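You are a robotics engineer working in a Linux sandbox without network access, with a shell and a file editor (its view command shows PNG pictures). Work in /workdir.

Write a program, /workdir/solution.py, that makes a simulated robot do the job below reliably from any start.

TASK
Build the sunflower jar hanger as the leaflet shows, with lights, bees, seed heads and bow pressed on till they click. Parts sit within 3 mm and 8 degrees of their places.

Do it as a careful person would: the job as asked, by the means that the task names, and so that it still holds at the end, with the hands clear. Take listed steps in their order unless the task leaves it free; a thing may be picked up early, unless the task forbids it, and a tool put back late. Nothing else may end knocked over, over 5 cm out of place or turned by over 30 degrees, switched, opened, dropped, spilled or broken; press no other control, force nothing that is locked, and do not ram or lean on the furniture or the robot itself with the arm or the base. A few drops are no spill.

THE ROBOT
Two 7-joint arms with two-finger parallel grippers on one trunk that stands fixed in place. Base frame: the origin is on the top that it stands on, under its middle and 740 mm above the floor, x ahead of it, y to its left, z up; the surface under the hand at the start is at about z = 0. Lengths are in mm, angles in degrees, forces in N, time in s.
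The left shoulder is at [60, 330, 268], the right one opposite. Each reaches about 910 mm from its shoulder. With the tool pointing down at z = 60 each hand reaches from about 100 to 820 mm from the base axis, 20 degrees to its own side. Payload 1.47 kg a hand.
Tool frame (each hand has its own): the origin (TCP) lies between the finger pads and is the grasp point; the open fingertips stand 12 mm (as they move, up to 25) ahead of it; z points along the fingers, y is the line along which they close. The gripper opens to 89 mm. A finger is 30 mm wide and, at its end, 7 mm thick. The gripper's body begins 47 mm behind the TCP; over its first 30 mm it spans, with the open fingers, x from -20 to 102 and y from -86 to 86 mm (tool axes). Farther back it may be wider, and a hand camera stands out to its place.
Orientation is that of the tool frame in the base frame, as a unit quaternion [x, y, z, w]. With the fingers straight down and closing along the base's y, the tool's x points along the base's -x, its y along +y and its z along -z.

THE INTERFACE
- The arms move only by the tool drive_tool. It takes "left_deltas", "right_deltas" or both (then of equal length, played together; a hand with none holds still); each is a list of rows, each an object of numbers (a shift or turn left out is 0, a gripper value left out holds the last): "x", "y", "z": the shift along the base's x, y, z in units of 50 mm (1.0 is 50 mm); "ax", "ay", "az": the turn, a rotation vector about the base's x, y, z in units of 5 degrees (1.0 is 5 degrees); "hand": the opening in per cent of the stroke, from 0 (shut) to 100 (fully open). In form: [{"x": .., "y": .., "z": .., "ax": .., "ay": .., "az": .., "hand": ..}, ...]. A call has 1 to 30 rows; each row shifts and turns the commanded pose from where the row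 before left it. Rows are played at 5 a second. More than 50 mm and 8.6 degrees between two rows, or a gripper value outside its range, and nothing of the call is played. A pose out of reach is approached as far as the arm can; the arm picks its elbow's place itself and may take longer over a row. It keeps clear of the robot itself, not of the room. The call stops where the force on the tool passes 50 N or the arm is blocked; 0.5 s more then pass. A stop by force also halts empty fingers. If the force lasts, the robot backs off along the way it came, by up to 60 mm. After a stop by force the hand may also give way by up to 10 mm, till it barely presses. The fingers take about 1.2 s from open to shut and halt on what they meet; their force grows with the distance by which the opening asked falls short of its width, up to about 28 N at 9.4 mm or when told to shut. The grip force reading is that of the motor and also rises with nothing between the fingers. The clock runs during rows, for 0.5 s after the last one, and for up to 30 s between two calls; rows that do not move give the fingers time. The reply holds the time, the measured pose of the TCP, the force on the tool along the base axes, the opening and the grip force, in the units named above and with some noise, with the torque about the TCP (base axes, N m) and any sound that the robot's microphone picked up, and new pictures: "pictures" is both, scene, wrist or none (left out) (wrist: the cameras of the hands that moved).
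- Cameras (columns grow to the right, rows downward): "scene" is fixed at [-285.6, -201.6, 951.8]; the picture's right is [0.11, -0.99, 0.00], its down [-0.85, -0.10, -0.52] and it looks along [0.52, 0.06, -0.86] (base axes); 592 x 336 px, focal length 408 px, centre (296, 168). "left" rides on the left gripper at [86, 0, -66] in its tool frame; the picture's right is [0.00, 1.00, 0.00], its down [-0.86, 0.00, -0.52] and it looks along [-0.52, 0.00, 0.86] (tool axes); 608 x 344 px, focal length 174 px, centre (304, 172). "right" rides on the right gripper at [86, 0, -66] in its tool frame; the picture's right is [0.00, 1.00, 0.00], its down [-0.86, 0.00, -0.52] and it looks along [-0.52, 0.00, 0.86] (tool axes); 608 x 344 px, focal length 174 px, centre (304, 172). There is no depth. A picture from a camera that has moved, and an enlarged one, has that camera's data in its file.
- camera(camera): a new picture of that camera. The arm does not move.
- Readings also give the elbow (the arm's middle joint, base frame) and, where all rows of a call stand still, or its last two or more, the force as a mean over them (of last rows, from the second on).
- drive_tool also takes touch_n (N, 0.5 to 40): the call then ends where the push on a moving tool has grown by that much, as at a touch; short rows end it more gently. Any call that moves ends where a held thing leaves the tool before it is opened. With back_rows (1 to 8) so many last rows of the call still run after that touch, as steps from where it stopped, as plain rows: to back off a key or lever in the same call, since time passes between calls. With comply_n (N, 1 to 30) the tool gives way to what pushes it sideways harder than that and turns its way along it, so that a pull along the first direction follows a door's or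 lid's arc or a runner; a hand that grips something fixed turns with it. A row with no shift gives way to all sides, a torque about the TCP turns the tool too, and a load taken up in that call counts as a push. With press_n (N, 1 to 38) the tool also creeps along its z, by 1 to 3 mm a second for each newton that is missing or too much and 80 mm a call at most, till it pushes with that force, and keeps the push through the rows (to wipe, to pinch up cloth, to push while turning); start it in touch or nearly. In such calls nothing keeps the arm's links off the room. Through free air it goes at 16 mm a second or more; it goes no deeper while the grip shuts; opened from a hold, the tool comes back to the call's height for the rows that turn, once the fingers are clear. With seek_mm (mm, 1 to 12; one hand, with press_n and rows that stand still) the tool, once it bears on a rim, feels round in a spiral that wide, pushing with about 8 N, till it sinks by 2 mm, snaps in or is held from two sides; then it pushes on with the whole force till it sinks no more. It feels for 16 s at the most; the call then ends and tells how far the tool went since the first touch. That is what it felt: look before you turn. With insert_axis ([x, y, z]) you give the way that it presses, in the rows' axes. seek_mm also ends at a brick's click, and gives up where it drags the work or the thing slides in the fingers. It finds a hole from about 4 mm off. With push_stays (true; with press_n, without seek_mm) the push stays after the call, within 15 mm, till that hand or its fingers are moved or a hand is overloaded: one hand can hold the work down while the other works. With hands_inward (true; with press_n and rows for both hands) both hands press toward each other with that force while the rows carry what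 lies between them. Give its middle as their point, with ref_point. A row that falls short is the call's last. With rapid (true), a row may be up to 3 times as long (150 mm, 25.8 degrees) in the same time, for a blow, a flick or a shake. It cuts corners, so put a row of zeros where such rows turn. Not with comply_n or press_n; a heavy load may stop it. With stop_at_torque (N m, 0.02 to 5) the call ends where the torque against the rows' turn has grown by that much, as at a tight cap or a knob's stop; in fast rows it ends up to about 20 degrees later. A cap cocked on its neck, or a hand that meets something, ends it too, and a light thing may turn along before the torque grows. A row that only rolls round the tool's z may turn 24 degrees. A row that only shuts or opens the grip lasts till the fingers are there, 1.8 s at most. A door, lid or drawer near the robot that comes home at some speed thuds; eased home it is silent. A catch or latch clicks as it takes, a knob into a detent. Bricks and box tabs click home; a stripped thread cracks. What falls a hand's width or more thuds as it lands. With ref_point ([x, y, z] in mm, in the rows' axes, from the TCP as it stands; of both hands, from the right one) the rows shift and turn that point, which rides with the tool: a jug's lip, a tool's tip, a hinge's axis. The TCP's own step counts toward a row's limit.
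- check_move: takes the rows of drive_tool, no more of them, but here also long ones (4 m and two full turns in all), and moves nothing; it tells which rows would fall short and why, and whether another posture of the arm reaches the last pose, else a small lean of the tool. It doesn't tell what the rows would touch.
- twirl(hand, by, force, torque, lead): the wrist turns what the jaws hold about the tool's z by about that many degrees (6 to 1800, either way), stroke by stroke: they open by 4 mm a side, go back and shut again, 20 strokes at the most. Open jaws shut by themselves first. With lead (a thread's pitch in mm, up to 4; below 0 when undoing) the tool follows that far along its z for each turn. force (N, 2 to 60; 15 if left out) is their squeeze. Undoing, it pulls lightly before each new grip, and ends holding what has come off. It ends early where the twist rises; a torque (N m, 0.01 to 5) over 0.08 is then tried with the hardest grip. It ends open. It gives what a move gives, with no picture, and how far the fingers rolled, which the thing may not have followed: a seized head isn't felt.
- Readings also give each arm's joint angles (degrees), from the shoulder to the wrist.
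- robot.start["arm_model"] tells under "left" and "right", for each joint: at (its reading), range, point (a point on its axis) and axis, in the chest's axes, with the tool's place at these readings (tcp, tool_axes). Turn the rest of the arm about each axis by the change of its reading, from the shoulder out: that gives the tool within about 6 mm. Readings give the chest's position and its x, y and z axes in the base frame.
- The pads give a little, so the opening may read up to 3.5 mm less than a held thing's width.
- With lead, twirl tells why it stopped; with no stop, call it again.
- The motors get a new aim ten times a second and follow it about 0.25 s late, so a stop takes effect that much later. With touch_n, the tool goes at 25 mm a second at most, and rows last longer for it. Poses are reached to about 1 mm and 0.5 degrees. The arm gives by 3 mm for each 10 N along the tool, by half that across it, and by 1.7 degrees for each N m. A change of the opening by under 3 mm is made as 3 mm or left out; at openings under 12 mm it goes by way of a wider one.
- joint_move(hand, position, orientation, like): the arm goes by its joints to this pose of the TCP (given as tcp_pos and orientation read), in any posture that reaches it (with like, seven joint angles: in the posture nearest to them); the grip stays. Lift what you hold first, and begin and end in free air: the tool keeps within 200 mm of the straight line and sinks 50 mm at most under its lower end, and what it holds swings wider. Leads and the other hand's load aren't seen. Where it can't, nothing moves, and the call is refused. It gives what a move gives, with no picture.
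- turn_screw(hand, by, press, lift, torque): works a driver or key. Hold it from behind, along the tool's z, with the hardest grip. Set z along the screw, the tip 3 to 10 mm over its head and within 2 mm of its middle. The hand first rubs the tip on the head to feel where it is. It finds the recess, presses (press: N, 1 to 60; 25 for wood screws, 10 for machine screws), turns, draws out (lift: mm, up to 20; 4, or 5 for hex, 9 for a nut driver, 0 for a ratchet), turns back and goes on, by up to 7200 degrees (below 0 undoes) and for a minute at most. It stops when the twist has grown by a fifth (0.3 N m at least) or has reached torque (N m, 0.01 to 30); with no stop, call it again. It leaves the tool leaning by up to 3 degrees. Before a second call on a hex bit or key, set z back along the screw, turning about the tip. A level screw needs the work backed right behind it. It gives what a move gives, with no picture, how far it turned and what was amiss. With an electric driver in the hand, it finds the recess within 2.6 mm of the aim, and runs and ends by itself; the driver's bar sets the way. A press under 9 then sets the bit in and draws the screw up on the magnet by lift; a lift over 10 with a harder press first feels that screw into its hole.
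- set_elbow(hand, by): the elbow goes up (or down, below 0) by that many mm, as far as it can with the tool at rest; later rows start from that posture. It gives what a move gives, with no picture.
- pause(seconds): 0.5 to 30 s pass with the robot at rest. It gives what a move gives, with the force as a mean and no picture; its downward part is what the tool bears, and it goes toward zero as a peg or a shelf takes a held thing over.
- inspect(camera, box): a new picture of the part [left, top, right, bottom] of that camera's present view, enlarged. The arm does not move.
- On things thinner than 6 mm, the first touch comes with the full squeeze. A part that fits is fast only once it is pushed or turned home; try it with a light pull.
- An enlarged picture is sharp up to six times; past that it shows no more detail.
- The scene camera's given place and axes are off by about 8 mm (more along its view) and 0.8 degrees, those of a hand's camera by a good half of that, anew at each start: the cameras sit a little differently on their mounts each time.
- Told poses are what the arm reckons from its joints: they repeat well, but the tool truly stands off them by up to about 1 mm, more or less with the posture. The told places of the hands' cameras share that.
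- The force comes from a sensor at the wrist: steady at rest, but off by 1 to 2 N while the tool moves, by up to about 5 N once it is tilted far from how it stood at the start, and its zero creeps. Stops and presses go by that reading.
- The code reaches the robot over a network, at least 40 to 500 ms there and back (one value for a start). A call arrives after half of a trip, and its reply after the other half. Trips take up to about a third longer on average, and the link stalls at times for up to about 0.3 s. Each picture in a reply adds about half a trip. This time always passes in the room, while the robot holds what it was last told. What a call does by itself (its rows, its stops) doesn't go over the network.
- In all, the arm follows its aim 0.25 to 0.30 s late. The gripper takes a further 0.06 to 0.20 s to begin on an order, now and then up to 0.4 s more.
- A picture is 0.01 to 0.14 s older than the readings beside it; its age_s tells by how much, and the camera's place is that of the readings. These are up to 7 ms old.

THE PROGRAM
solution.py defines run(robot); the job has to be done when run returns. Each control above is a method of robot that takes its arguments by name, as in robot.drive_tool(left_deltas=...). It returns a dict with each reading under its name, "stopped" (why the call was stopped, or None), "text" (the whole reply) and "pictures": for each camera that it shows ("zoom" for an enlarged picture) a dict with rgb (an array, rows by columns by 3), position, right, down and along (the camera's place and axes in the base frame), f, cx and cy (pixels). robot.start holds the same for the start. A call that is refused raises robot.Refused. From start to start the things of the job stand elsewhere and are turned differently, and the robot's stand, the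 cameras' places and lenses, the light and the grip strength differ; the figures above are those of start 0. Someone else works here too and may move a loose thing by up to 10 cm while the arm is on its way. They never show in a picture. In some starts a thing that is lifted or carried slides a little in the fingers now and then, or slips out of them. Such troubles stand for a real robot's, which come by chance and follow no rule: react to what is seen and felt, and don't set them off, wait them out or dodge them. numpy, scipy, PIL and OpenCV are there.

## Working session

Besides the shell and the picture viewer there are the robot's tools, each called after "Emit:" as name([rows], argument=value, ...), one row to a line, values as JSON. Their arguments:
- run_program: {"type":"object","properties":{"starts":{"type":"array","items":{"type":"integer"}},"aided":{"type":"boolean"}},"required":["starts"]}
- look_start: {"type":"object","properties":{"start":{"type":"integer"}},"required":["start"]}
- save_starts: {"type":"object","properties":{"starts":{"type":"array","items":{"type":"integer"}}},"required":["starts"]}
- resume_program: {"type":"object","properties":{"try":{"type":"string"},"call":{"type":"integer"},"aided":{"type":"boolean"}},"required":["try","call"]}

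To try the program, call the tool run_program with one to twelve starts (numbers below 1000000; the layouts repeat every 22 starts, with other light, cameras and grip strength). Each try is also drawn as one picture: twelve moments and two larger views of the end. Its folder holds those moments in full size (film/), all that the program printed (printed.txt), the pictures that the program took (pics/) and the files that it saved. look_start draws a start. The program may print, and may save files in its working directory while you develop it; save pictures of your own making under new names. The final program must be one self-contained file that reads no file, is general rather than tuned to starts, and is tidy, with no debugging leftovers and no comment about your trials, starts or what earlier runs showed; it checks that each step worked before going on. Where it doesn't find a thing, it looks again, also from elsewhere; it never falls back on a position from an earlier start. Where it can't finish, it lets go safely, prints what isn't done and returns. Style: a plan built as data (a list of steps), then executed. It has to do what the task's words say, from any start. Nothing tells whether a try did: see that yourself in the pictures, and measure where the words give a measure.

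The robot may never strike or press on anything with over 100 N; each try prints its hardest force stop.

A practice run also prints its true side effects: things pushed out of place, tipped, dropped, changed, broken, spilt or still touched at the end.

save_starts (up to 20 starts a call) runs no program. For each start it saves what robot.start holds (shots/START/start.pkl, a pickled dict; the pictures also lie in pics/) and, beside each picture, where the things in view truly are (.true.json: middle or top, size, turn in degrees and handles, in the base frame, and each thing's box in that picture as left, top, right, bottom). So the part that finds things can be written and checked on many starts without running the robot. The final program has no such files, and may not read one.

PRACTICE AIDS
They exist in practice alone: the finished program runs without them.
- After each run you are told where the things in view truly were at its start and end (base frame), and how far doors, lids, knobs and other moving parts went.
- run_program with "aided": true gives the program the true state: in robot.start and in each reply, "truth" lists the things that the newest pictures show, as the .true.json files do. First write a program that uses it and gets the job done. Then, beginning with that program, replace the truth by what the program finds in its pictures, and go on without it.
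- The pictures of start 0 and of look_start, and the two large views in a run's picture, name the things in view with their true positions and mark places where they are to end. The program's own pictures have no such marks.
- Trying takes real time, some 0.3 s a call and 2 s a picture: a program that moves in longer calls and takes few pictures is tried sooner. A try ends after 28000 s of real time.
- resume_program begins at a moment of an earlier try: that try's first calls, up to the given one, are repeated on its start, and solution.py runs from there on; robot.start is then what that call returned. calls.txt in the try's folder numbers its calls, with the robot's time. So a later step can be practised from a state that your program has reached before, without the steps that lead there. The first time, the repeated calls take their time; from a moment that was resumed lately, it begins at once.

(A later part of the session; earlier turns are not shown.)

```bash
cd /workdir; cat dev/src/70_mover.py dev/src/75_scout.py dev/src/80_planner.py
```

```text
class Mover(Body):
    """Takes the hands from place to place without touching anything."""

    def __init__(self, robot):
        super().__init__(robot)
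        self.leaflet, self.parked, self.ease = None, set(), 0.0
        self.refused = {hand: [] for hand in HANDS}

    def obstacles(self, without):
        return np.zeros((0, 3))

    def load(self, hand):
        return None

    def space(self, hand):
        """The room for that arm as things are now."""
        return Space(hand, self.leaflet, self.balls(OTHER[hand]), self.obstacles(()), self.opening(hand),
                     self.load(hand), self.refused[hand])

    def space_for(self, hand, opening, without=()):
        """The room for that arm with that opening, once the other one has made way."""
        shoulder = np.array([[*SHOULDER[OTHER[hand]], 70]])
        return Space(hand, self.leaflet, shoulder, self.obstacles(without), opening, None, self.refused[hand], self.ease)

    def go(self, hand, q):
        """Move the arm to that posture by a free way."""
        way = self.space(hand).route(self.joints(hand), q)
        try:
            if way is None:
                raise Trouble(f"there is no free way for the {hand} arm")
            self.parked.discard(hand)
            for a, b in zip(way, way[1:]):
                for leg in short_legs(hand, a, b):
                    stopped = self.swing(hand, leg)
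                    if stopped:
                        raise Trouble(f"the {hand} arm was stopped on its way: {stopped}")
        except Dropped:
            raise
        except Trouble:
            self.refused[hand].append(q)
            raise

    def travel(self, hand, q, opening=None):
        """Get the other arm out of the way, set the fingers and go to that posture."""
        self.park(OTHER[hand], np.vstack([self.balls(hand, q) - [0, 0, down, 0] for down in (0, HOVER)]))
        if opening is not None and abs(self.opening(hand) - opening) > 2:
            self.grip(hand, opening)
        self.go(hand, q)

    def rise(self, hand):
        """Lift a hand that stands low straight up, clear of the work."""
        height = self.space(hand).height(self.tool(hand))
        if height < HOVER - 5:
            self.shift(hand, [0, 0, HOVER + 5 - height], step=15)

    def park(self, hand, needed=FIXED_BALLS[-1:]):
        """Fold the arm up over its own base, facing away from the other one and clear of the balls that it needs."""
        def hindrance(q):
            balls = self.balls(hand, q)
            return max(50 - gap_between(balls[:, :3], balls[:, 3], needed[:, :3], needed[:, 3]), 0)

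        if hand in self.parked and hindrance(None) < 10:
            return
        side, roll = (1 if hand == "left" else -1), self.joints(hand)[6] * SENSE[hand][6]
        options = np.array([[side * out, lean, 0, 75, 0, 105 - lean, np.clip(roll + turn, -150, 150)]
                            for out in range(0, 151, 15) for lean in (-25, -5, 15) for turn in (0, 60, -60, 120, -120)])
        cost = np.abs(side * options[:, 0] - 75) / 15 + np.abs(options[:, 6] - roll) / 60 + options[:, 1] / 20
        options = options * SENSE[hand]
        cost += sum(4 * (np.abs(options - q).max(1) < 10) for q in self.refused[hand]) + np.array(list(map(hindrance, options)))
        self.go(hand, options[np.argmin(cost + np.maximum(15 - self.space(hand).gap(options), 0))])
        self.parked.add(hand)

    def view(self, hand, point, distance, slopes=(0, 15, 30), yaws=AROUND):
        """Aim the hand's camera at the point, as steeply as can be; returns whether that was possible."""
        options = [(yaw, slope) for slope in slopes for yaw in yaws]
        tools = []
        for yaw, slope in options:
            R = downward(yaw, slope - 31.1)
            tools.append(pose(point - R @ (CAMERA_MOUNT[:3, 3] + distance * CAMERA_MOUNT[:3, 2]), R))
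        costs, q = self.space_for(hand, STROKE).reach(tools, self.joints(hand), rise=0)
        costs += np.abs(np.array(options)[:, 1]) / 30
        if np.isinf(costs.min()):
            return False
        self.travel(hand, q[np.argmin(costs)])
        if self.opening(hand) < STROKE - 5:
            self.grip(hand, STROKE)
        return True
class Scout(Mover):
    """Knows where things are, and looks for them."""

    def __init__(self, robot):
        super().__init__(robot)
        self.board, self.things, self.clutter = None, [], np.zeros((0, 3))
        self.done, self.views = [], []
        self.cells = self.doubt = self.seen = None

    @property
    def fitted(self):
        return [Thing(step.kind, self.board.pose @ step.seat) for step in self.done]

    def obstacles(self, without):
        """Points on all but these things; the board and whatever bears them count as a little lower than they are."""
        clouds = [self.clutter + [0, 0, 6]]
        for thing in [self.board, *self.fitted, *self.things] if self.board else []:
            if thing not in without:
                bears = thing is self.board or any(thing.bears(other) for other in without)
                clouds.append(thing.cloud - 3 * bears * UP)
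        return np.vstack(clouds)

    def get_bearings(self):
        """Find the leaflet and the board, turning the hands if need be, and calibrate both cameras."""
        pictures = [self.picture(data, name) for name, data in self.robot.start["pictures"].items()]
        for turn in (40, -80, None):
            self.leaflet = find_leaflet(pictures)
            poses, share = max((rough_boards(p) for p in pictures), key=lambda found: found[1])
            if self.leaflet is not None and share > 0.15:
                break
            if turn is None:
                raise Trouble("the leaflet and the board can't be found")
            for hand in HANDS:
                self.shift(hand, [0, 0, 30, 0, 0, turn], touch_n=10)
                pictures.append(self.look(hand))
        self.board = Thing(BOARD, poses[0])
        views = [view for hand in sorted(HANDS, key=lambda hand: -norm(SHOULDER[hand] - self.board.middle))
                 for view in self.calibrate(hand)]
        self.leaflet = find_leaflet(views, self.leaflet)
        self.lay_out_cells()

    def calibrate(self, hand):
        """Find how the camera sits on its mount, from views of the board from several sides; returns these."""
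        wholes, views, yaws = [], [], list(range(0, 360, 20))
        for along, slopes in ((0, (25, 10, 40)), (100, (10, 25)), (-100, (35, 20)), (0, (5, 20))) * 2:
            aim = apply(self.board.pose, [along, 0, BOARD_TOP])
            try:
                if len(views) == 4 or not (self.view(hand, aim, 240, slopes, yaws or AROUND)
                                           or self.view(hand, aim, 280, (10, 30, 45))):
                    continue
            except Trouble:
                continue
            wholes.append(self.look(hand))
            if not views:
                self.find_board(wholes[0])
            views.append(self.enlarge(wholes[-1], self.board.points, 8, 4, 2))
            yaws = [yaw for yaw in yaws if abs(wrap(yaw - yaw_of(self.tool(hand)) - 180)) > 55]
        start = self.board.pose

        def place(x, picture):
            return picture.camera @ inverse(twist(x[:6])) @ inverse(picture.camera) @ start @ flat(*x[6:])

        x, found = fit(views, BOARD.shape, place, [5, 5, 5, 0.6, 0.6, 0.6, 20, 20, 0.02, 5], (12, 6, 3, 1.5, 0.7, 0.7))
        if found < 0.6 * BOARD.clear:
            raise Trouble(f"the {hand} camera can't be calibrated on the board")
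        self.mount_error[hand], self.board.pose = twist(x[:6]), start @ flat(*x[6:])
        self.calibrated.add(hand)
        return [replace(whole, camera=whole.camera @ self.mount_error[hand]) for whole in wholes]

    def find_board(self, whole):
        """Look for the board all over the picture."""
        guesses = [refine([whole], Thing(BOARD, T), [10, 10, 5, 1, 1, 4], (12, 6, 3, 1.5))
                   for T in [*rough_boards(whole)[0], self.board.pose]]
        self.board.pose = levelled(max(guesses, key=lambda guess: guess[1])[0].pose)

    def sight_board(self, whole, near, covered=()):
        """Measure the board anew, most closely round a point."""
        whole = replace(whole, hidden=whole.hidden.copy())
        for thing in [*self.fitted, *covered]:
            whole.hide(thing.points)
        pictures = [whole, self.enlarge(whole, near[None], 70, 3)]
        for reaches in ((3, 1.5, 0.7), (6, 3, 1.5, 0.7)):
            board, quality = refine(pictures, Thing(BOARD, levelled(self.board.pose)), [3, 3, 1, 0.1, 0.1, 1], reaches)
            if quality > FAIR:
                self.board.pose = board.pose
                return
            self.find_board(whole)
        raise Trouble("the board can't be made out")

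    def on_table(self, points):
        """Whether the points lie over the table, and not behind the leaflet."""
        x, y, _ = np.moveaxis(apply(inverse(self.leaflet), points), -1, 0)
        behind = (x > -3) & (np.abs(y) < LEAFLET_SIZE[0] / 2 + 5)
        return (x > TABLE[0][0] + 10) & (x < TABLE[0][1] - 10) & (np.abs(y) < TABLE[1][1] - 10) & ~behind

    def lay_out_cells(self):
        """Points all over the table, and how likely each is to hold something unknown that the hands can reach."""
        (x0, x1), (y0, y1) = TABLE
        self.cells = apply(self.leaflet, level(np.mgrid[x0:x1 + 30:30, y0:y1 + 30:30].reshape(2, -1).T, 0))
        reach = np.min([norm(self.cells[:, :2] - SHOULDER[hand][:2]) for hand in HANDS], 0)
        taken = (norm(self.cells[:, None] - FIXED_BALLS[:, :3]) < FIXED_BALLS[:, 3] + 10).any(1)
        self.doubt = (self.on_table(self.cells) & ~taken) * np.clip((900 - reach) / 150, 0, 1)
        self.seen = np.zeros(len(self.cells), bool)

    def take_stock(self, whole, middle, radius, tiles=1, slant=2.0, covered=()):
        """Bring what is known up to date, within that radius of the middle."""
        def of_interest(points):
            rays = points - whole.camera[:3, 3]
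            return (self.on_table(points) & (norm(rays[..., :2]) < -slant * rays[..., 2])
                    & (norm(points[..., :2] - middle[:2]) < radius))

        whole = replace(whole, hidden=whole.hidden.copy())
        half, length = LEAFLET_SIZE[0] / 2 + 4, LEAFLET_SIZE[1] + 4
        whole.hide(apply(self.leaflet, on_leaflet(np.array([-half, half, half, -half]), np.array([0, 0, length, length]))))
        for thing in covered:
            whole.hide(apply(thing.pose, box(thing.kind.shape.points.min(0), thing.kind.shape.points.max(0), 2)))
        area = level(np.mgrid[-radius:radius:25j, -radius:radius:25j].reshape(2, -1).T + middle[:2], 6)
        area = area[of_interest(area) & whole.shows(whole.project(area))]
        if not len(area):
            return
        picture = self.enlarge(whole, area, radius / 12, 4, tiles)
        top = Map(picture, area[:, :2].min(0) - radius / 12, area[:, :2].max(0) + radius / 12, 1.0, of_interest)
        kept = [thing for thing in self.things if top.sees(thing.cloud).mean() < 0.7]
        found, unknown = top.things([self.board, *self.fitted, *kept])
        self.things = kept + found
        self.clutter = np.vstack([self.clutter[~top.sees(self.clutter)], unknown])
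        for thing in self.things:
            self.clutter = self.clutter[cKDTree(thing.cloud[:, :2]).query(self.clutter[:, :2])[0] > 8]
        seen = top.sees(self.cells + [0, 0, 6])
        whole_cell = np.all([top.sees(self.cells + [x, y, 6]) for x in (-20, 20) for y in (-20, 20)], 0)
        self.seen |= seen
        self.doubt *= np.where(whole_cell, 0.04, np.where(seen, 0.4, 1.0))
        if len(unknown):
            self.suspect(unknown[::10], 25, 0.5)

    def suspect(self, points, spread, doubt):
        """Note that something unknown may lie round these points."""
        distance = cKDTree(np.reshape(points, (-1, 3))[:, :2]).query(self.cells[:, :2])[0]
        self.doubt = np.maximum(self.doubt, doubt * np.exp(-(distance / spread) ** 2) * (self.doubt > 0))

    def survey(self):
        """Look at the table where something unknown is likeliest, from another side than before."""
        want = self.doubt / (1 + (norm(self.cells - self.board.middle) / 500) ** 2)
        target = self.cells[np.argmax(np.exp(-(norm(self.cells[:, None] - self.cells) / 170) ** 2) @ want * want ** 0.3)]
        self.doubt *= 1 - 0.6 * np.exp(-(norm(self.cells - target) / 60) ** 2)
        before = [yaw for place, yaw in self.views if norm(place - target) < 130][-3:]
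        yaws = [yaw for yaw in AROUND if all(abs(wrap(yaw - other)) > 40 for other in before)]
        for height, some in ((370, yaws), (260, yaws), (370, AROUND)):
            for hand in sorted(HANDS, key=lambda hand: abs(norm(SHOULDER[hand] - target) - 450) + 150 * (hand in self.parked)):
                if self.view(hand, target, height, (0, 15, 30, 45), some):
                    self.views.append((target, yaw_of(self.tool(hand)) + 180))
                    return self.take_stock(self.look(hand), target, 1.2 * height, 4, 1.25)
# ---------------------------------------------------------------- planning how to move a part

@dataclass(eq=False)
class Step:
    name: str
    kind: Kind
    seat: np.ndarray  # the part's place on the board
    entry: float  # how far over its seat it first meets the board's pin or hole
    clicks: bool = False


@dataclass(eq=False)
class Transfer:
    """One pick and place."""
    thing: Thing
    hand: str
    hold: Hold
    tool: np.ndarray  # in the thing's frame
    opening: float
    posture: np.ndarray  # in which the hand stands over the thing
    cost: float
    spot: np.ndarray = None  # the pose in which the thing is set down, unless it goes to its seat
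    troubles: int = 0


def can_set_down(tools):
    """Whether the tools, given over a level surface, point down enough and keep the fingers off it."""
    return (tools[:, 2, 2] < -0.25) & (apply(tools, box((-15, 0, 20), (15, 0, 25)))[..., 2].min(1) > -3)


class Planner(Scout):
    """Chooses the part, the hand and the grip, and where to set a part down in between."""

    def costs(self, space, poses, tools, per_degree=1 / 15):
        """What it takes to grip a thing in each pose (rows) at each tool pose (columns), and the postures over it."""
        tools = np.asarray(poses)[:, None] @ tools
        costs, postures = space.reach(tools, self.joints(space.hand))
        return costs + per_degree * lean_of(tools), postures

    def grips(self, thing, without=()):
        """The ways in which the hands can take the thing where it lies, the easiest first."""
        if any(thing.bears(other) for other in self.things if other not in without):
            return []
        ways = []
        for hand in HANDS:
            for hold in (hold for hold in thing.kind.holds if hold.rest is thing.rest):
                left = np.arange(len(hold.tools))
                for spare, penalty in ((12, 0.0), (7, 1.5)):
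                    space = self.space_for(hand, hold.width + spare, (thing, *without))
                    extra = penalty + hold.cost + 0.4 * (hand in self.parked)
                    costs, postures = (a[0] for a in self.costs(space, [thing.pose], hold.tools[left]))
                    ways += [Transfer(thing, hand, hold, tool, hold.width + spare, q, cost + extra)
                             for tool, q, cost in zip(hold.tools[left], postures, costs) if np.isfinite(cost)]
                    left = left[np.isinf(costs)]
                    if not len(left):
                        break
        return sorted(ways, key=lambda way: way.cost)

    def seat_costs(self, step, hand, tools, without):
        """What it takes to bring the part to its seat with each of these grips."""
        space = self.space_for(hand, step.kind.holds[0].width + 8, without)
        return self.costs(space, step.kind.alike(self.board.pose @ step.seat), tools)[0].min(0)

    def spots(self, thing):
        """Free places on the table, those with room round them and on the way to the board first."""
        taken = np.vstack([self.obstacles((thing,))[::4], self.cells[~self.seen | (self.doubt == 0) | (self.doubt > 1)]])
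        room = cKDTree(taken[:, :2]).query(self.cells[:, :2])[0] - max(thing.kind.shape.radius, 20)
        cost = (norm(self.cells - thing.middle) + norm(self.cells - self.board.middle)) / 300 + np.maximum(70 - room, 0) / 15
        chosen = []
        for k in np.argsort(cost):
            if room[k] > 15 and len(chosen) < 30 and all(norm(self.cells[k] - other) > 55 for other, _ in chosen):
                chosen.append((self.cells[k], cost[k]))
        return chosen

    def grips_to_seat(self, step, thing):
        """For each hand the best few grips in which it can bring the thing to its seat: (room, tools, costs)."""
        hold, onward = thing.kind.holds[0], []
        for hand in HANDS:
            costs = self.seat_costs(step, hand, hold.tools, (thing,))
            best = np.argsort(costs)[:min(4, np.isfinite(costs).sum())]
            onward += [(self.space_for(hand, hold.width + 12, (thing,)), hold.tools[best], costs[best])] * (len(best) > 0)
        return onward

    def grips_to_stand(self, thing):
        """For each hand the grips in which it can stand the lying thing up: (room, tools, costs)."""
        hold = next(hold for hold in thing.kind.holds if hold.rest is thing.rest)
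        tools = hold.tools[can_set_down(hold.tools)]
        return [(self.space_for(hand, hold.width + 12, (thing,)), tools, lean_of(thing.rest @ tools) / 15) for hand in HANDS]

    def by_way_of_table(self, ways, rest, onward=None):
        """The best of these ways to set their thing down in that rest, where one of the onward grips can take it."""
        ways = [way for way in ways if can_set_down(rest @ way.tool[None])[0]]
        ways = [way for hand in HANDS for way in [way for way in ways if way.hand == hand][:4]]
        if not ways or onward == []:
            return None
        thing, found = ways[0].thing, []
        spaces = [self.space_for(way.hand, way.hold.width + 12, (thing,)) for way in ways]
        for spot, spot_cost in self.spots(thing):
            poses = np.array([flat(*spot, yaw) @ rest for yaw in AROUND])
            after = 0.0 if onward is None else np.min(
                [(self.costs(space, poses, tools)[0] + costs).min(1) for space, tools, costs in onward], 0)
            if np.isinf(np.min(after)):
                continue
            totals = np.array([way.cost + spot_cost + after + self.costs(space, poses, way.tool[None], 1 / 40)[0][:, 0]
                               for way, space in zip(ways, spaces)])
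            k, turn = np.unravel_index(np.argmin(totals), totals.shape)
            if np.isfinite(totals[k, turn]):
                found.append(replace(ways[k], cost=totals[k, turn], spot=poses[turn]))
            if len(found) == 4:
                break
        return min(found, key=lambda way: way.cost, default=None)

    def aside(self, ways):
        """The best of these ways to put their thing out of the way, upright if that can be."""
        return self.by_way_of_table(ways, UPRIGHT) or (self.by_way_of_table(ways, ways[0].hold.rest) if ways else None)

    def straight_to_seat(self, step, ways):
        """The best of these ways that goes on to the seat in the same grip, or None."""
        found = []
        for hand in HANDS:
            some = [way for way in ways if way.hand == hand and way.hold is step.kind.holds[0]]
            costs = self.seat_costs(step, hand, np.array([way.tool for way in some]), (some[0].thing,)) if some else ()
            found += [replace(way, cost=way.cost + cost) for way, cost in zip(some, costs) if np.isfinite(cost)]
        return min(found, key=lambda way: way.cost, default=None)

    def transfers(self, step):
        """Transfers that bring a part for that step nearer to its seat, the best sort first; None where there is none."""
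        near_seat = cKDTree(Thing(step.kind, self.board.pose @ step.seat).cloud[:, :2])
        for other in self.things:
            if other.kind is not step.kind and near_seat.query(other.cloud[:, :2])[0].min() < 3:
                yield self.aside(self.grips(other))
        parts = [thing for thing in self.things if thing.kind is step.kind]
        free = sorted(filter(None, map(self.grips, parts)), key=lambda ways: ways[0].cost)
        yield min(filter(None, (self.straight_to_seat(step, ways) for ways in free)), key=lambda way: way.cost, default=None)
        for ways in free:
            yield self.by_way_of_table(ways, UPRIGHT, self.grips_to_seat(step, ways[0].thing))
        for ways in (ways for ways in free if ways[0].hold.rest is not UPRIGHT):
            yield self.by_way_of_table(ways, UPRIGHT)
            yield self.by_way_of_table(ways, ways[0].hold.rest, self.grips_to_stand(ways[0].thing))
        for thing in (thing for thing in parts if all(ways[0].thing is not thing for ways in free)):
            for other in sorted(self.things, key=lambda other: norm(other.middle - thing.middle))[1:4]:
                if self.grips(thing, (other,)):
                    yield self.aside(self.grips(other))

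    def plan(self, step):
        """The next transfer for that step, with full margins if that can be; None if there is none."""
        for self.ease in (0.0, 1.0):
            for transfer in filter(None, self.transfers(step)):
                return transfer
        self.ease = 0.0
```

```bash
cd /workdir; cat dev/src/40_picture.py dev/src/45_fit.py dev/src/50_finding.py
```

```text
# ---------------------------------------------------------------- pictures

@dataclass
class Picture:
    """A picture with its camera's pose (x right, y down, z along the view)."""
    rgb: np.ndarray
    camera: np.ndarray
    f: float
    centre: np.ndarray
    hand: str = None
    tool: np.ndarray = None
    opening: float = STROKE
    white: np.ndarray = None
    hidden: np.ndarray = None
    gloom: float = 1.0  # share of the usual light that may be left in the shadows

    def __post_init__(self):
        if self.hidden is None:
            self.hidden = np.zeros(self.rgb.shape[:2], np.uint8)

    @cached_property
    def colours(self):
        """The colours as shares of the table's."""
        return blur(self.rgb, 0.7) / np.float32(self.white)

    def crop(self, points, margin, finest):
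        """The part round the points, with no more than finest pixels per mm; None if it shows none of them."""
        pixels = self.project(points)
        ahead = pixels[:, 0] > -1e4
        if not ahead.any():
            return None
        scale = np.median(self.scale(points[ahead]))
        low = np.maximum(pixels[ahead].min(0) - margin * scale - 8, 0).astype(int)
        high = np.minimum(pixels[ahead].max(0) + margin * scale + 8, self.hidden.shape[::-1]).astype(int)
        k = min(finest / scale, 1.0)
        if (high - low).min() * k < 12:
            return None
        rgb, hidden = (cv2.resize(a[low[1]:high[1], low[0]:high[0]], None, fx=k, fy=k, interpolation=how)
                       for a, how in ((self.rgb, cv2.INTER_AREA), (self.hidden, cv2.INTER_NEAREST)))
        return replace(self, rgb=rgb, hidden=hidden, f=self.f * k, centre=(self.centre - low + 0.5) * k - 0.5)

    def from_above(self, low, high, z=6.0, step=1.0):
        """The same view as a map of the level z between two corners, with step mm to the pixel."""
        eye, size = self.camera[:3, 3], np.int32((np.asarray(high) - low) / step)
        top = replace(self, camera=pose(eye, about(0, 180.0)), f=(eye[2] - z) / step,
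                      centre=np.array([eye[0] - low[0], high[1] - eye[1]]) / step)
        source = self.crop(top.at_height(box((0, 0, 0), (*size, 0))[:, :2], z), 1e4, 2 / step) or self
        warp = source.matrix() @ inverse(top.matrix())
        top.rgb, top.hidden = (cv2.warpPerspective(a, warp, size, flags=how | cv2.WARP_INVERSE_MAP, borderValue=1)
                               for a, how in ((source.rgb, cv2.INTER_LINEAR), (source.hidden, cv2.INTER_NEAREST)))
        return top

    def matrix(self):
        """Turns a direction in the base's axes into a pixel."""
        return np.array([[self.f, 0, self.centre[0]], [0, self.f, self.centre[1]], [0, 0, 1]]) @ self.camera[:3, :3].T

    def project(self, points):
        p = apply(inverse(self.camera), points)
        pixels = self.f * p[..., :2] / np.maximum(p[..., 2:], 1e-3) + self.centre
        return np.where(p[..., 2:] > 5, pixels, -1e4)

    def rays(self, pixels):
        d = (np.asarray(pixels, float) - self.centre) / self.f
        return np.concatenate([d, np.ones(d.shape[:-1] + (1,))], -1) @ self.camera[:3, :3].T

    def at_height(self, pixels, z):
        d, eye = self.rays(pixels), self.camera[:3, 3]
        return eye + d * (z - eye[2]) / np.minimum(d[..., 2:], -1e-3)

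    def scale(self, points):
        """Pixels per mm at these points."""
        return self.f / np.maximum(apply(inverse(self.camera), points)[..., 2], 10.0)

    def shows(self, pixels, border=2):
        """Whether the pixels lie in the picture and aren't hidden by the robot."""
        h, w = self.hidden.shape
        u, v = pixels[..., 0], pixels[..., 1]
        inside = (u > border) & (u < w - 1 - border) & (v > border) & (v < h - 1 - border)
        return inside & (self.hidden[np.clip(v, 0, h - 1).astype(int), np.clip(u, 0, w - 1).astype(int)] == 0)

    def hide(self, points):
        """Mark the outline of a convex body as hiding what lies behind it."""
        p = apply(inverse(self.camera), points)
        if p[:, 2].max() > 20:
            pixels = self.f * p[:, :2] / np.maximum(p[:, 2:], 8.0) + self.centre
            cv2.fillConvexPoly(self.hidden, cv2.convexHull(np.clip(pixels, -2e4, 2e4).astype(np.int32)), 1)

    def hide_fingers(self, margin):
        tip, y = fingertip(self.opening), self.opening / 2
        for s in (-1, 1):
            for x, y0, y1, z0, z1 in ((15, y, y + 7, tip - 40, tip), (9, y, y + 12, tip - 45, tip - 14),
                                      (16, y + 2, y + 20, tip - 56, tip - 38), (17, y + 8, y + 42, -80, tip - 50)):
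                self.hide(apply(self.tool, box((-x, min(s * y0, s * y1), z0), (x, max(s * y0, s * y1), z1), margin)))
        self.hide(apply(self.tool, box((-20, -45, -75), (20, 45, -47), margin)))

    def hide_balls(self, balls):
        for ball in balls:
            self.hide(ball[:3] + ball[3] * SPHERE)


def box(low, high, margin=0.0):
    return np.array([[x, y, z] for x in (low[0] - margin, high[0] + margin)
                     for y in (low[1] - margin, high[1] + margin) for z in (low[2] - margin, high[2] + margin)], float)


SPHERE = unit(np.array([[x, y, z] for x in (-1, 0, 1) for y in (-1, 0, 1) for z in (-1, 0, 1) if x or y or z], float))


def sample(image, pixels):
    """The image's values at these pixels, whatever the shape of their array."""
    grid = np.float32(pixels).reshape(-1, 2)
    padded = np.resize(grid, (len(grid) // 1024 + 1, 1024, 2))
    values = cv2.remap(image, padded, None, cv2.INTER_LINEAR, borderMode=cv2.BORDER_REPLICATE)
    return values.reshape((-1,) + image.shape[2:])[:len(grid)].reshape(pixels.shape[:-1] + image.shape[2:])


def blur(image, sigma):
    return cv2.GaussianBlur(np.float32(image), (0, 0), max(sigma, 0.1))


def smooth(image, sigma):
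    """A wide blur, done at a quarter of the size."""
    small = cv2.resize(np.float32(image), None, fx=0.25, fy=0.25, interpolation=cv2.INTER_AREA)
    return cv2.resize(blur(small, sigma / 4), image.shape[1::-1])


def greyish(colours, within):
    """Whether colours, as shares of the table's, may be the table."""
    shade = colours.mean(-1)
    return (norm(colours - shade[..., None]) < within * shade) & (shade > 0.5)


# The leaflet's title and drawings: middle and half size on the sheet, and how dark they are.
LEAFLET_INK = [(-154, 220, 42, 22, .7), (-51, 220, 42, 22, .35), (52, 217, 42, 22, .4), (155, 220, 42, 22, .35),
               (-154, 128, 42, 22, .35), (-51, 130, 42, 24, .35), (52, 130, 42, 24, .3), (148, 122, 42, 23, .3),
               (-138, 24, 33, 17, .35), (-25, 49, 56, 30, .9), (131, 45, 53, 35, .9), (-12, 289, 188, 9, .5)]


def on_leaflet(u, v):
    lean = np.radians(LEAFLET_LEAN)
    return np.stack([v * np.sin(lean), -u, v * np.cos(lean)], -1)


def find_leaflet(pictures, near=None):
    """The pose of the leaflet's foot, found by the pattern of its drawings, or None."""
    middle = apply(flat(550, -100) if near is None else near, on_leaflet(0.0, 150.0))

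    def matcher(step):
        u, v = np.meshgrid(np.arange(-208.0, 209, 2), np.arange(4.0, 303, 2))
        ink = sum(dark * ((np.abs(u - a) < w) & (np.abs(v - b) < h)) for a, b, w, h, dark in LEAFLET_INK)
        pick = np.s_[step // 4::step // 2, step // 4::step // 2]
        ink, points = blur(ink, step / 4)[pick].ravel(), on_leaflet(u[pick], v[pick]).reshape(-1, 3)
        shades = []
        for p in pictures:
            red, sigma = np.log(p.rgb[..., 0] + 30.0), step / 2.5 * p.f / norm(middle - p.camera[:3, 3])
            shades.append(np.clip(blur(red, 6 * sigma + 8) - blur(red, sigma), -0.3, 0.4))

        def score(places):
            T = np.array([flat(x, y, 0, yaw) for x, y, yaw in places])
            total = 0
            for p, shade in zip(pictures, shades):
                pixels = p.project(apply(T, points))
                seen = p.shows(pixels)
                count = np.maximum(seen.sum(1, keepdims=True), 1)
                a, b = [(x - (x * seen).sum(1, keepdims=True) / count) * seen for x in (sample(shade, pixels), ink)]
                match = (a * b).sum(1) / (np.maximum(norm(a), 0.04 * np.sqrt(count[:, 0])) * norm(b) + 1e-6)
                total = total + np.maximum(match, 0) ** 2 * seen.mean(1)
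            return total
        return score

    if near is None:
        places = np.array([[*turned(np.array([ahead, aside]), yaw), yaw]
                           for yaw in range(-75, 76, 8) for ahead in range(200, 760, 20) for aside in range(-620, 621, 22)])
        scores = np.concatenate(list(map(matcher(24), np.array_split(places, 20))))
        guesses = places[np.argsort(-scores)[:12]]
    else:
        guesses = np.array([[*near[:2, 3], yaw_of(near)]])
    fine = matcher(8)
    fits = [minimize(lambda x: -fine([x])[0], guess, method="Nelder-Mead",
                     options=dict(initial_simplex=guess + np.diag([12, 12, 4, 0])[:, :3], xatol=0.3, fatol=1e-3))
            for guess in guesses]
    best = min(fits, key=lambda found: found.fun)
    return flat(best.x[0], best.x[1], 0, best.x[2]) if best.fun < -0.3 else near
# ---------------------------------------------------------------- matching shapes to pictures

def misfit(colours, paint, gloom=1.0):
    """How far colours lie from what a paint (given by its number) may look like, in standard deviations."""
    nominal, (low, high, scatter) = PALETTE[paint, :3], np.moveaxis(PALETTE[paint, 3:], -1, 0)
    shade = np.clip((colours * nominal).sum(-1) / (nominal ** 2).sum(-1), gloom * low, high)
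    return norm(colours - shade[..., None] * nominal) / scatter


def draw(picture, shape, T):
    """The number of the piece that each pixel shows (-1 for none), and the corners of each piece's outline."""
    pixels = np.float32(picture.project(apply(T, shape.points)))
    labels, outlines = np.full(picture.hidden.shape, -1, np.int16), {}
    for k in np.lexsort((-norm(apply(T, shape.middles) - picture.camera[:3, 3]), shape.layers[:-1])).tolist():
        index = np.arange(shape.first[k], shape.first[k + 1])
        index = index[pixels[index, 0] > -1e4]
        if len(index) > 2:
            outlines[k] = index[cv2.convexHull(pixels[index], returnPoints=False)[:, 0]]
            cv2.fillConvexPoly(labels, np.int32(np.round(pixels[outlines[k]] * 16)), k, shift=4)
    return labels, outlines


def edges(picture, shape, T, spacing=4.0):
    """Points on the shape's visible edges: place on the shape, pixel, outward normal, paint inside and outside."""
    labels, outlines = draw(picture, shape, T)
    corners, rows = picture.project(apply(T, shape.points)), [np.zeros((0, 6))]
    for k, index in outlines.items():
        index = np.r_[index, index[0]]
        sides = np.diff(corners[index], axis=0)
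        run = np.r_[0, np.cumsum(np.minimum(norm(sides), 1500))]
        at = np.interp(np.arange(spacing / 2, run[-1], spacing), run, np.arange(len(run)))
        side, share = at.astype(int), at[:, None] % 1
        rows.append(np.c_[shape.points[index[side]] * (1 - share) + shape.points[index[side + 1]] * share,
                          unit(sides[side, ::-1] * [1, -1]), np.full(len(at), k)])
    rows = np.vstack(rows)
    pixels = picture.project(apply(T, rows[:, :3]))
    seen = picture.shows(pixels - 3 * rows[:, 3:5]) & picture.shows(pixels + 3 * rows[:, 3:5])
    points, normals, piece, pixels = rows[seen, :3], rows[seen, 3:5], rows[seen, 5].astype(int), pixels[seen]
    inner, outer = (labels[tuple(np.int32(np.round(pixels + s * normals)).T[::-1])] for s in (-1.3, 2.0))
    keep = (inner == piece) & ((shape.paints[outer] != shape.paints[piece]) | (shape.layers[outer] != shape.layers[piece]))
    return points[keep], pixels[keep], normals[keep], shape.paints[piece[keep]], shape.paints[outer[keep]]


def edge_profiles(picture, pixels, normals, inside, outside, reach):
    """Along each normal: the places (pixels from the start) of steps in colour, and how well each suits the paints."""
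    steps = np.arange(-reach - 3, reach + 4)
    line = pixels[:, None] + steps[:, None] * normals[:, None]
    colours = sample(picture.colours, line)
    step = norm(colours[:, 2:] - colours[:, :-2])
    before, here, after = step[:, 1:-3], step[:, 2:-2], step[:, 3:-1]
    places = steps[3:-3] + np.clip(0.5 * (before - after) / np.minimum(before - 2 * here + after, -1e-6), -0.5, 0.5)
    inner, outer = colours[:, 1:-5], colours[:, 5:-1]

    def suits(colours, paint):
        return 1 / (1 + (misfit(colours, paint[:, None], picture.gloom) / 3.5) ** 2)

    beyond = np.where(outside[:, None] < 0, 1.2 - 0.6 * suits(outer, inside), 0.3 + 0.7 * suits(outer, outside))
    faint = 0.05 * (0.4 + norm(colours[:, 3:-3]))
    worth = here ** 2 / (here ** 2 + faint ** 2) * suits(inner, inside) * np.minimum(beyond, 1)
    return places, worth * (here >= before) * (here > after) * picture.shows(line[:, 3:-3])


def fit(pictures, shape, place, doubt, reaches=(4.0, 1.5, 0.7)):
    """Fit a shape's edges to pictures.

    place(x, picture) is the shape's pose for the unknowns x, which lie near 0 within about doubt.
    Returns x, and the share of the edges that were found.
    """
    doubt = np.asarray(doubt, float)
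    x, found = np.zeros(len(doubt)), 0.0
    for reach in reaches:
        slopes, places, worths, blurs, bold = [], [], [], [], []
        for whole in pictures:
            T = place(x, whole)
            p = whole.crop(apply(T, shape.points), 2 * reach + 3, 7 / reach)
            points, pixels, normals, inside, outside = edges(p, shape, T) if p else [()] * 5
            if len(points) < 8:
                continue
            scale = p.scale(apply(T, points))[:, None]
            at, worth = edge_profiles(p, pixels, normals, inside, outside, 8)
            moved = np.array([p.project(apply(place(x + 0.01 * e, whole), points)) for e in np.eye(len(x))])
            slopes.append(((moved - pixels) * normals).sum(-1).T / 0.01 / scale)
            places.append(at / scale)
            worths.append(worth)
            blurs.append(1 / scale)
            bold.append(np.where(inside == outside, 0.2, 1.0))
        if not slopes:
            return x, 0.0
        J, places, worths, pixel = (np.vstack(a) for a in (slopes, places, worths, blurs))
        dx, rows = np.zeros(len(x)), np.arange(len(J))
        for width in np.repeat([1.0, 0.5, 0.25], 3) * reach:
            width = np.maximum(width, pixel)
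            weights = worths / (1 + ((places - (J @ dx)[:, None]) / width) ** 2) ** 2
            best = weights.argmax(1)
            w = weights[rows, best] / (pixel[:, 0] + 0.2) ** 2
            dx = np.linalg.solve(J.T * w @ J + np.diag(doubt ** -2), J.T * w @ places[rows, best] - x / doubt ** 2)
        x = x + dx
        found = np.average((worths * (np.abs(places - (J @ dx)[:, None]) < 0.25 + pixel)).max(1), weights=np.hstack(bold))
    return x, found
# ---------------------------------------------------------------- finding things in pictures

LEVEL = np.array([1, 1, 0.01, 0.01, 0.01, 1])
GOOD, FAIR = 0.72, 0.62  # least quality of a fit that counts: for a new find, and for a thing that was expected there


def refine(pictures, thing, doubt, reaches, sunk=0.0):
    """Fit a thing to pictures, moving it along and about the base's axes; returns it and the quality of the fit."""
    shape = thing.kind.shape.above(sunk) if sunk > 0 else thing.kind.shape
    pivot = pose(thing.middle)
    start = inverse(pivot) @ thing.pose
    x, found = fit(pictures, shape, lambda x, _: pivot @ twist(x) @ start, doubt, reaches)
    return Thing(thing.kind, pivot @ twist(x) @ start), found / thing.kind.clear


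class Map:
    """A picture as seen from straight above, and what is still unexplained in it."""

    def __init__(self, picture, low, high, step, of_interest=None):
        self.picture, self.step, self.top = picture, step, picture.from_above(low, high, step=step)
        self.seen = np.float32(self.top.hidden == 0)
        if of_interest:
            pixels = np.moveaxis(np.indices(self.seen.shape)[::-1], 0, -1)
            self.seen *= of_interest(self.top.at_height(pixels, 6.0))
        table = (self.seen * greyish(self.top.colours, 0.1))[..., None]
        self.colours = self.top.colours / np.maximum(
            (smooth(self.top.colours * table, 30 / step) + 0.02) / (smooth(table, 30 / step)[..., None] + 0.02), 0.1)
        self.costs = {}
        self.open = self.cost(list(PAINTS).index("table")).copy()

    def cost(self, paint):
        """For each pixel, 0 if it looks like that paint, up to 1 if it doesn't."""
        if paint not in self.costs:
            self.costs[paint] = self.seen * np.minimum(misfit(self.colours, paint) / 3.5, 1) ** 2
        return self.costs[paint]

    def paints(self, thing):
        return thing.kind.shape.paints[draw(self.top, thing.kind.shape, thing.pose)[0]]

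    def explain(self, thing):
        paints = self.paints(thing)
        self.open = np.where(cv2.erode(np.uint8(paints >= 0), np.ones((5, 5))), self.seen, self.open)
        for paint in np.unique(paints[paints >= 0]):
            area = cv2.dilate(np.uint8(paints == paint), np.ones((5, 5))) > 0
            self.open[area] = np.minimum(self.open, self.cost(paint))[area]

    def sees(self, points):
        pixels = self.top.project(points)
        return self.top.shows(pixels, 0) & (sample(self.seen, pixels) > 0.5)

    def patches(self, least):
        """Masks of the unexplained patches that are at least that wide."""
        size = max(round(least / self.step), 1)
        mask = cv2.morphologyEx(np.uint8(self.open > 0.55), cv2.MORPH_OPEN, np.ones((size, size)))
        count, labels = cv2.connectedComponents(cv2.dilate(mask, np.ones((7, 7))))
        return [(labels == k) & (mask > 0) for k in range(1, count)]

    def matches(self, kind, rest, patch):
        """Places on the patch where that kind would explain most, turn by turn: (area explained, share of it, pose)."""
        rows, columns = np.nonzero(patch)
        pixel = np.array([columns.min() + columns.max(), rows.min() + rows.max()]) // 2
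        middle = self.top.at_height(pixel, 6.0)
        points = apply(rest, kind.shape.points)
        half = int((norm(points[:, :2]).max() + points[:, 2].max()) / self.step) + 2
        span = np.array([np.ptp(columns), np.ptp(rows)]) // 2 + int(8 / self.step)
        canvas = replace(self.top, centre=self.top.centre - pixel + half, hidden=np.zeros((2 * half + 1,) * 2, np.uint8))
        shift = np.c_[np.eye(2), span + half - pixel]
        gains = {paint: cv2.warpAffine(np.float32(self.open - self.cost(paint)), shift, 2 * (span + half) + 1)
                 for paint in np.unique(kind.shape.paints[:-1])}
        step = np.clip(np.degrees(3 * self.step / norm(points[:, :2]).max()), 5, 20)
        found = []
        for yaw in kind.yaws(step) if rest[2, 2] > 0.9 else np.arange(0, 360, 20):
            T = flat(*middle[:2], 0, yaw) @ rest
            paints = kind.shape.paints[draw(canvas, kind.shape, T)[0]]
            total = sum(cv2.matchTemplate(gain, np.float32(paints == paint), cv2.TM_CCORR) for paint, gain in gains.items())
            _, best, _, at = cv2.minMaxLoc(total)
            found.append((best * self.step ** 2, best / max((paints >= 0).sum(), 1),
                          flat(*(np.array(at) - span) * self.step * [1, -1]) @ T))
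        return sorted(found, key=lambda match: -match[0])

    def recognise(self, patch, others):
        """The thing that explains most of the patch and whose edges are there, or None."""
        options = []
        for kind in LOOSE_KINDS:
            gain = self.open[patch] - np.min([self.cost(paint)[patch] for paint in set(kind.shape.paints[:-1])], 0)
            if np.maximum(gain, 0).sum() * self.step ** 2 > 0.1 * kind.shape.area:
                options += [(kind, self.matches(kind, rest, patch)) for rest in kind.rests]
        best, best_quality, least_gain = None, GOOD, 0.0
        for kind, matches in sorted(options, key=lambda option: -option[1][0][0]):
            gain, share, _ = matches[0]
            if gain < least_gain or share < 0.08:
                continue
            guesses = [self.settle(Thing(kind, T), others) for T in distinct([T for _, _, T in matches], kind.guesses)]
            for keep, reaches in ((4, (4,)), (1, (3, 1.5, 1))):
                fits = sorted((refine([self.picture], guess, LEVEL * [4, 4, 1, 1, 1, 12], reaches) for guess in guesses),
                              key=lambda found: -found[1])
                guesses = [thing for thing, _ in fits[:keep]]
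            if fits[0][1] > best_quality:
                (best, best_quality), least_gain = fits[0], max(least_gain, 0.7 * gain)
        return best if best and self.sees(best.cloud).mean() > 0.55 else None

    def settle(self, thing, others):
        """Slide the thing along the line of sight till it rests on the table or on the others."""
        line = self.picture.camera[:3, 3] - thing.middle
        for other in sorted(others, key=lambda other: -other.pose[2, 3] - other.kind.deck):
            moved = Thing(thing.kind, pose(line * (other.pose[2, 3] + other.kind.deck) / line[2]) @ thing.pose)
            if other.kind.deck and other.covers(moved.middle):
                return moved
        return thing

    def things(self, others):
        """The things that the picture shows besides the others, and points on whatever else stands out."""
        found, rest = [], np.zeros_like(self.open, bool)
        for other in others:
            self.explain(other)
        patches = self.patches(5)
        while patches:
            patch = max(patches, key=np.sum)
            thing = self.recognise(patch, others + found)
            if thing and all(norm(thing.middle - other.middle) > 6 for other in found):
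                found.append(thing)
                self.explain(thing)
            else:
                rest |= patch
            patches = [patch for patch in self.patches(5) if (patch & ~rest).any()]
        unknown = cv2.morphologyEx(np.uint8(rest & (self.open > 0.55)), cv2.MORPH_OPEN, np.ones((7, 7)))
        return found, self.top.at_height(3 * np.argwhere(unknown[::3, ::3])[:, ::-1], 6.0)


def distinct(poses, count):
    """The first few of these poses that are turned well apart."""
    chosen = []
    for T in poses:
        if len(chosen) < count and all(apart(T, other)[1] > min(35, 300 / count) for other in chosen):
            chosen.append(T)
    return chosen


def rough_boards(picture):
    """The likeliest poses of the board in a picture, and the share of the board that they explain."""
    top = Map(picture, (-300, -900), (950, 900), 4.0)
    blue = top.open - top.cost(list(PAINTS).index("blue")) > 0.4
    count, labels = cv2.connectedComponents(cv2.morphologyEx(np.uint8(blue), cv2.MORPH_OPEN, np.ones((4, 4))))
    if count < 2:
        return [], 0.0
    patch = cv2.dilate(np.uint8(labels == 1 + np.bincount(labels.ravel())[1:].argmax()), np.ones((30, 30)))
    matches = top.matches(BOARD, np.eye(4), patch)
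    return distinct([T for _, _, T in matches], 2), matches[0][1]
```

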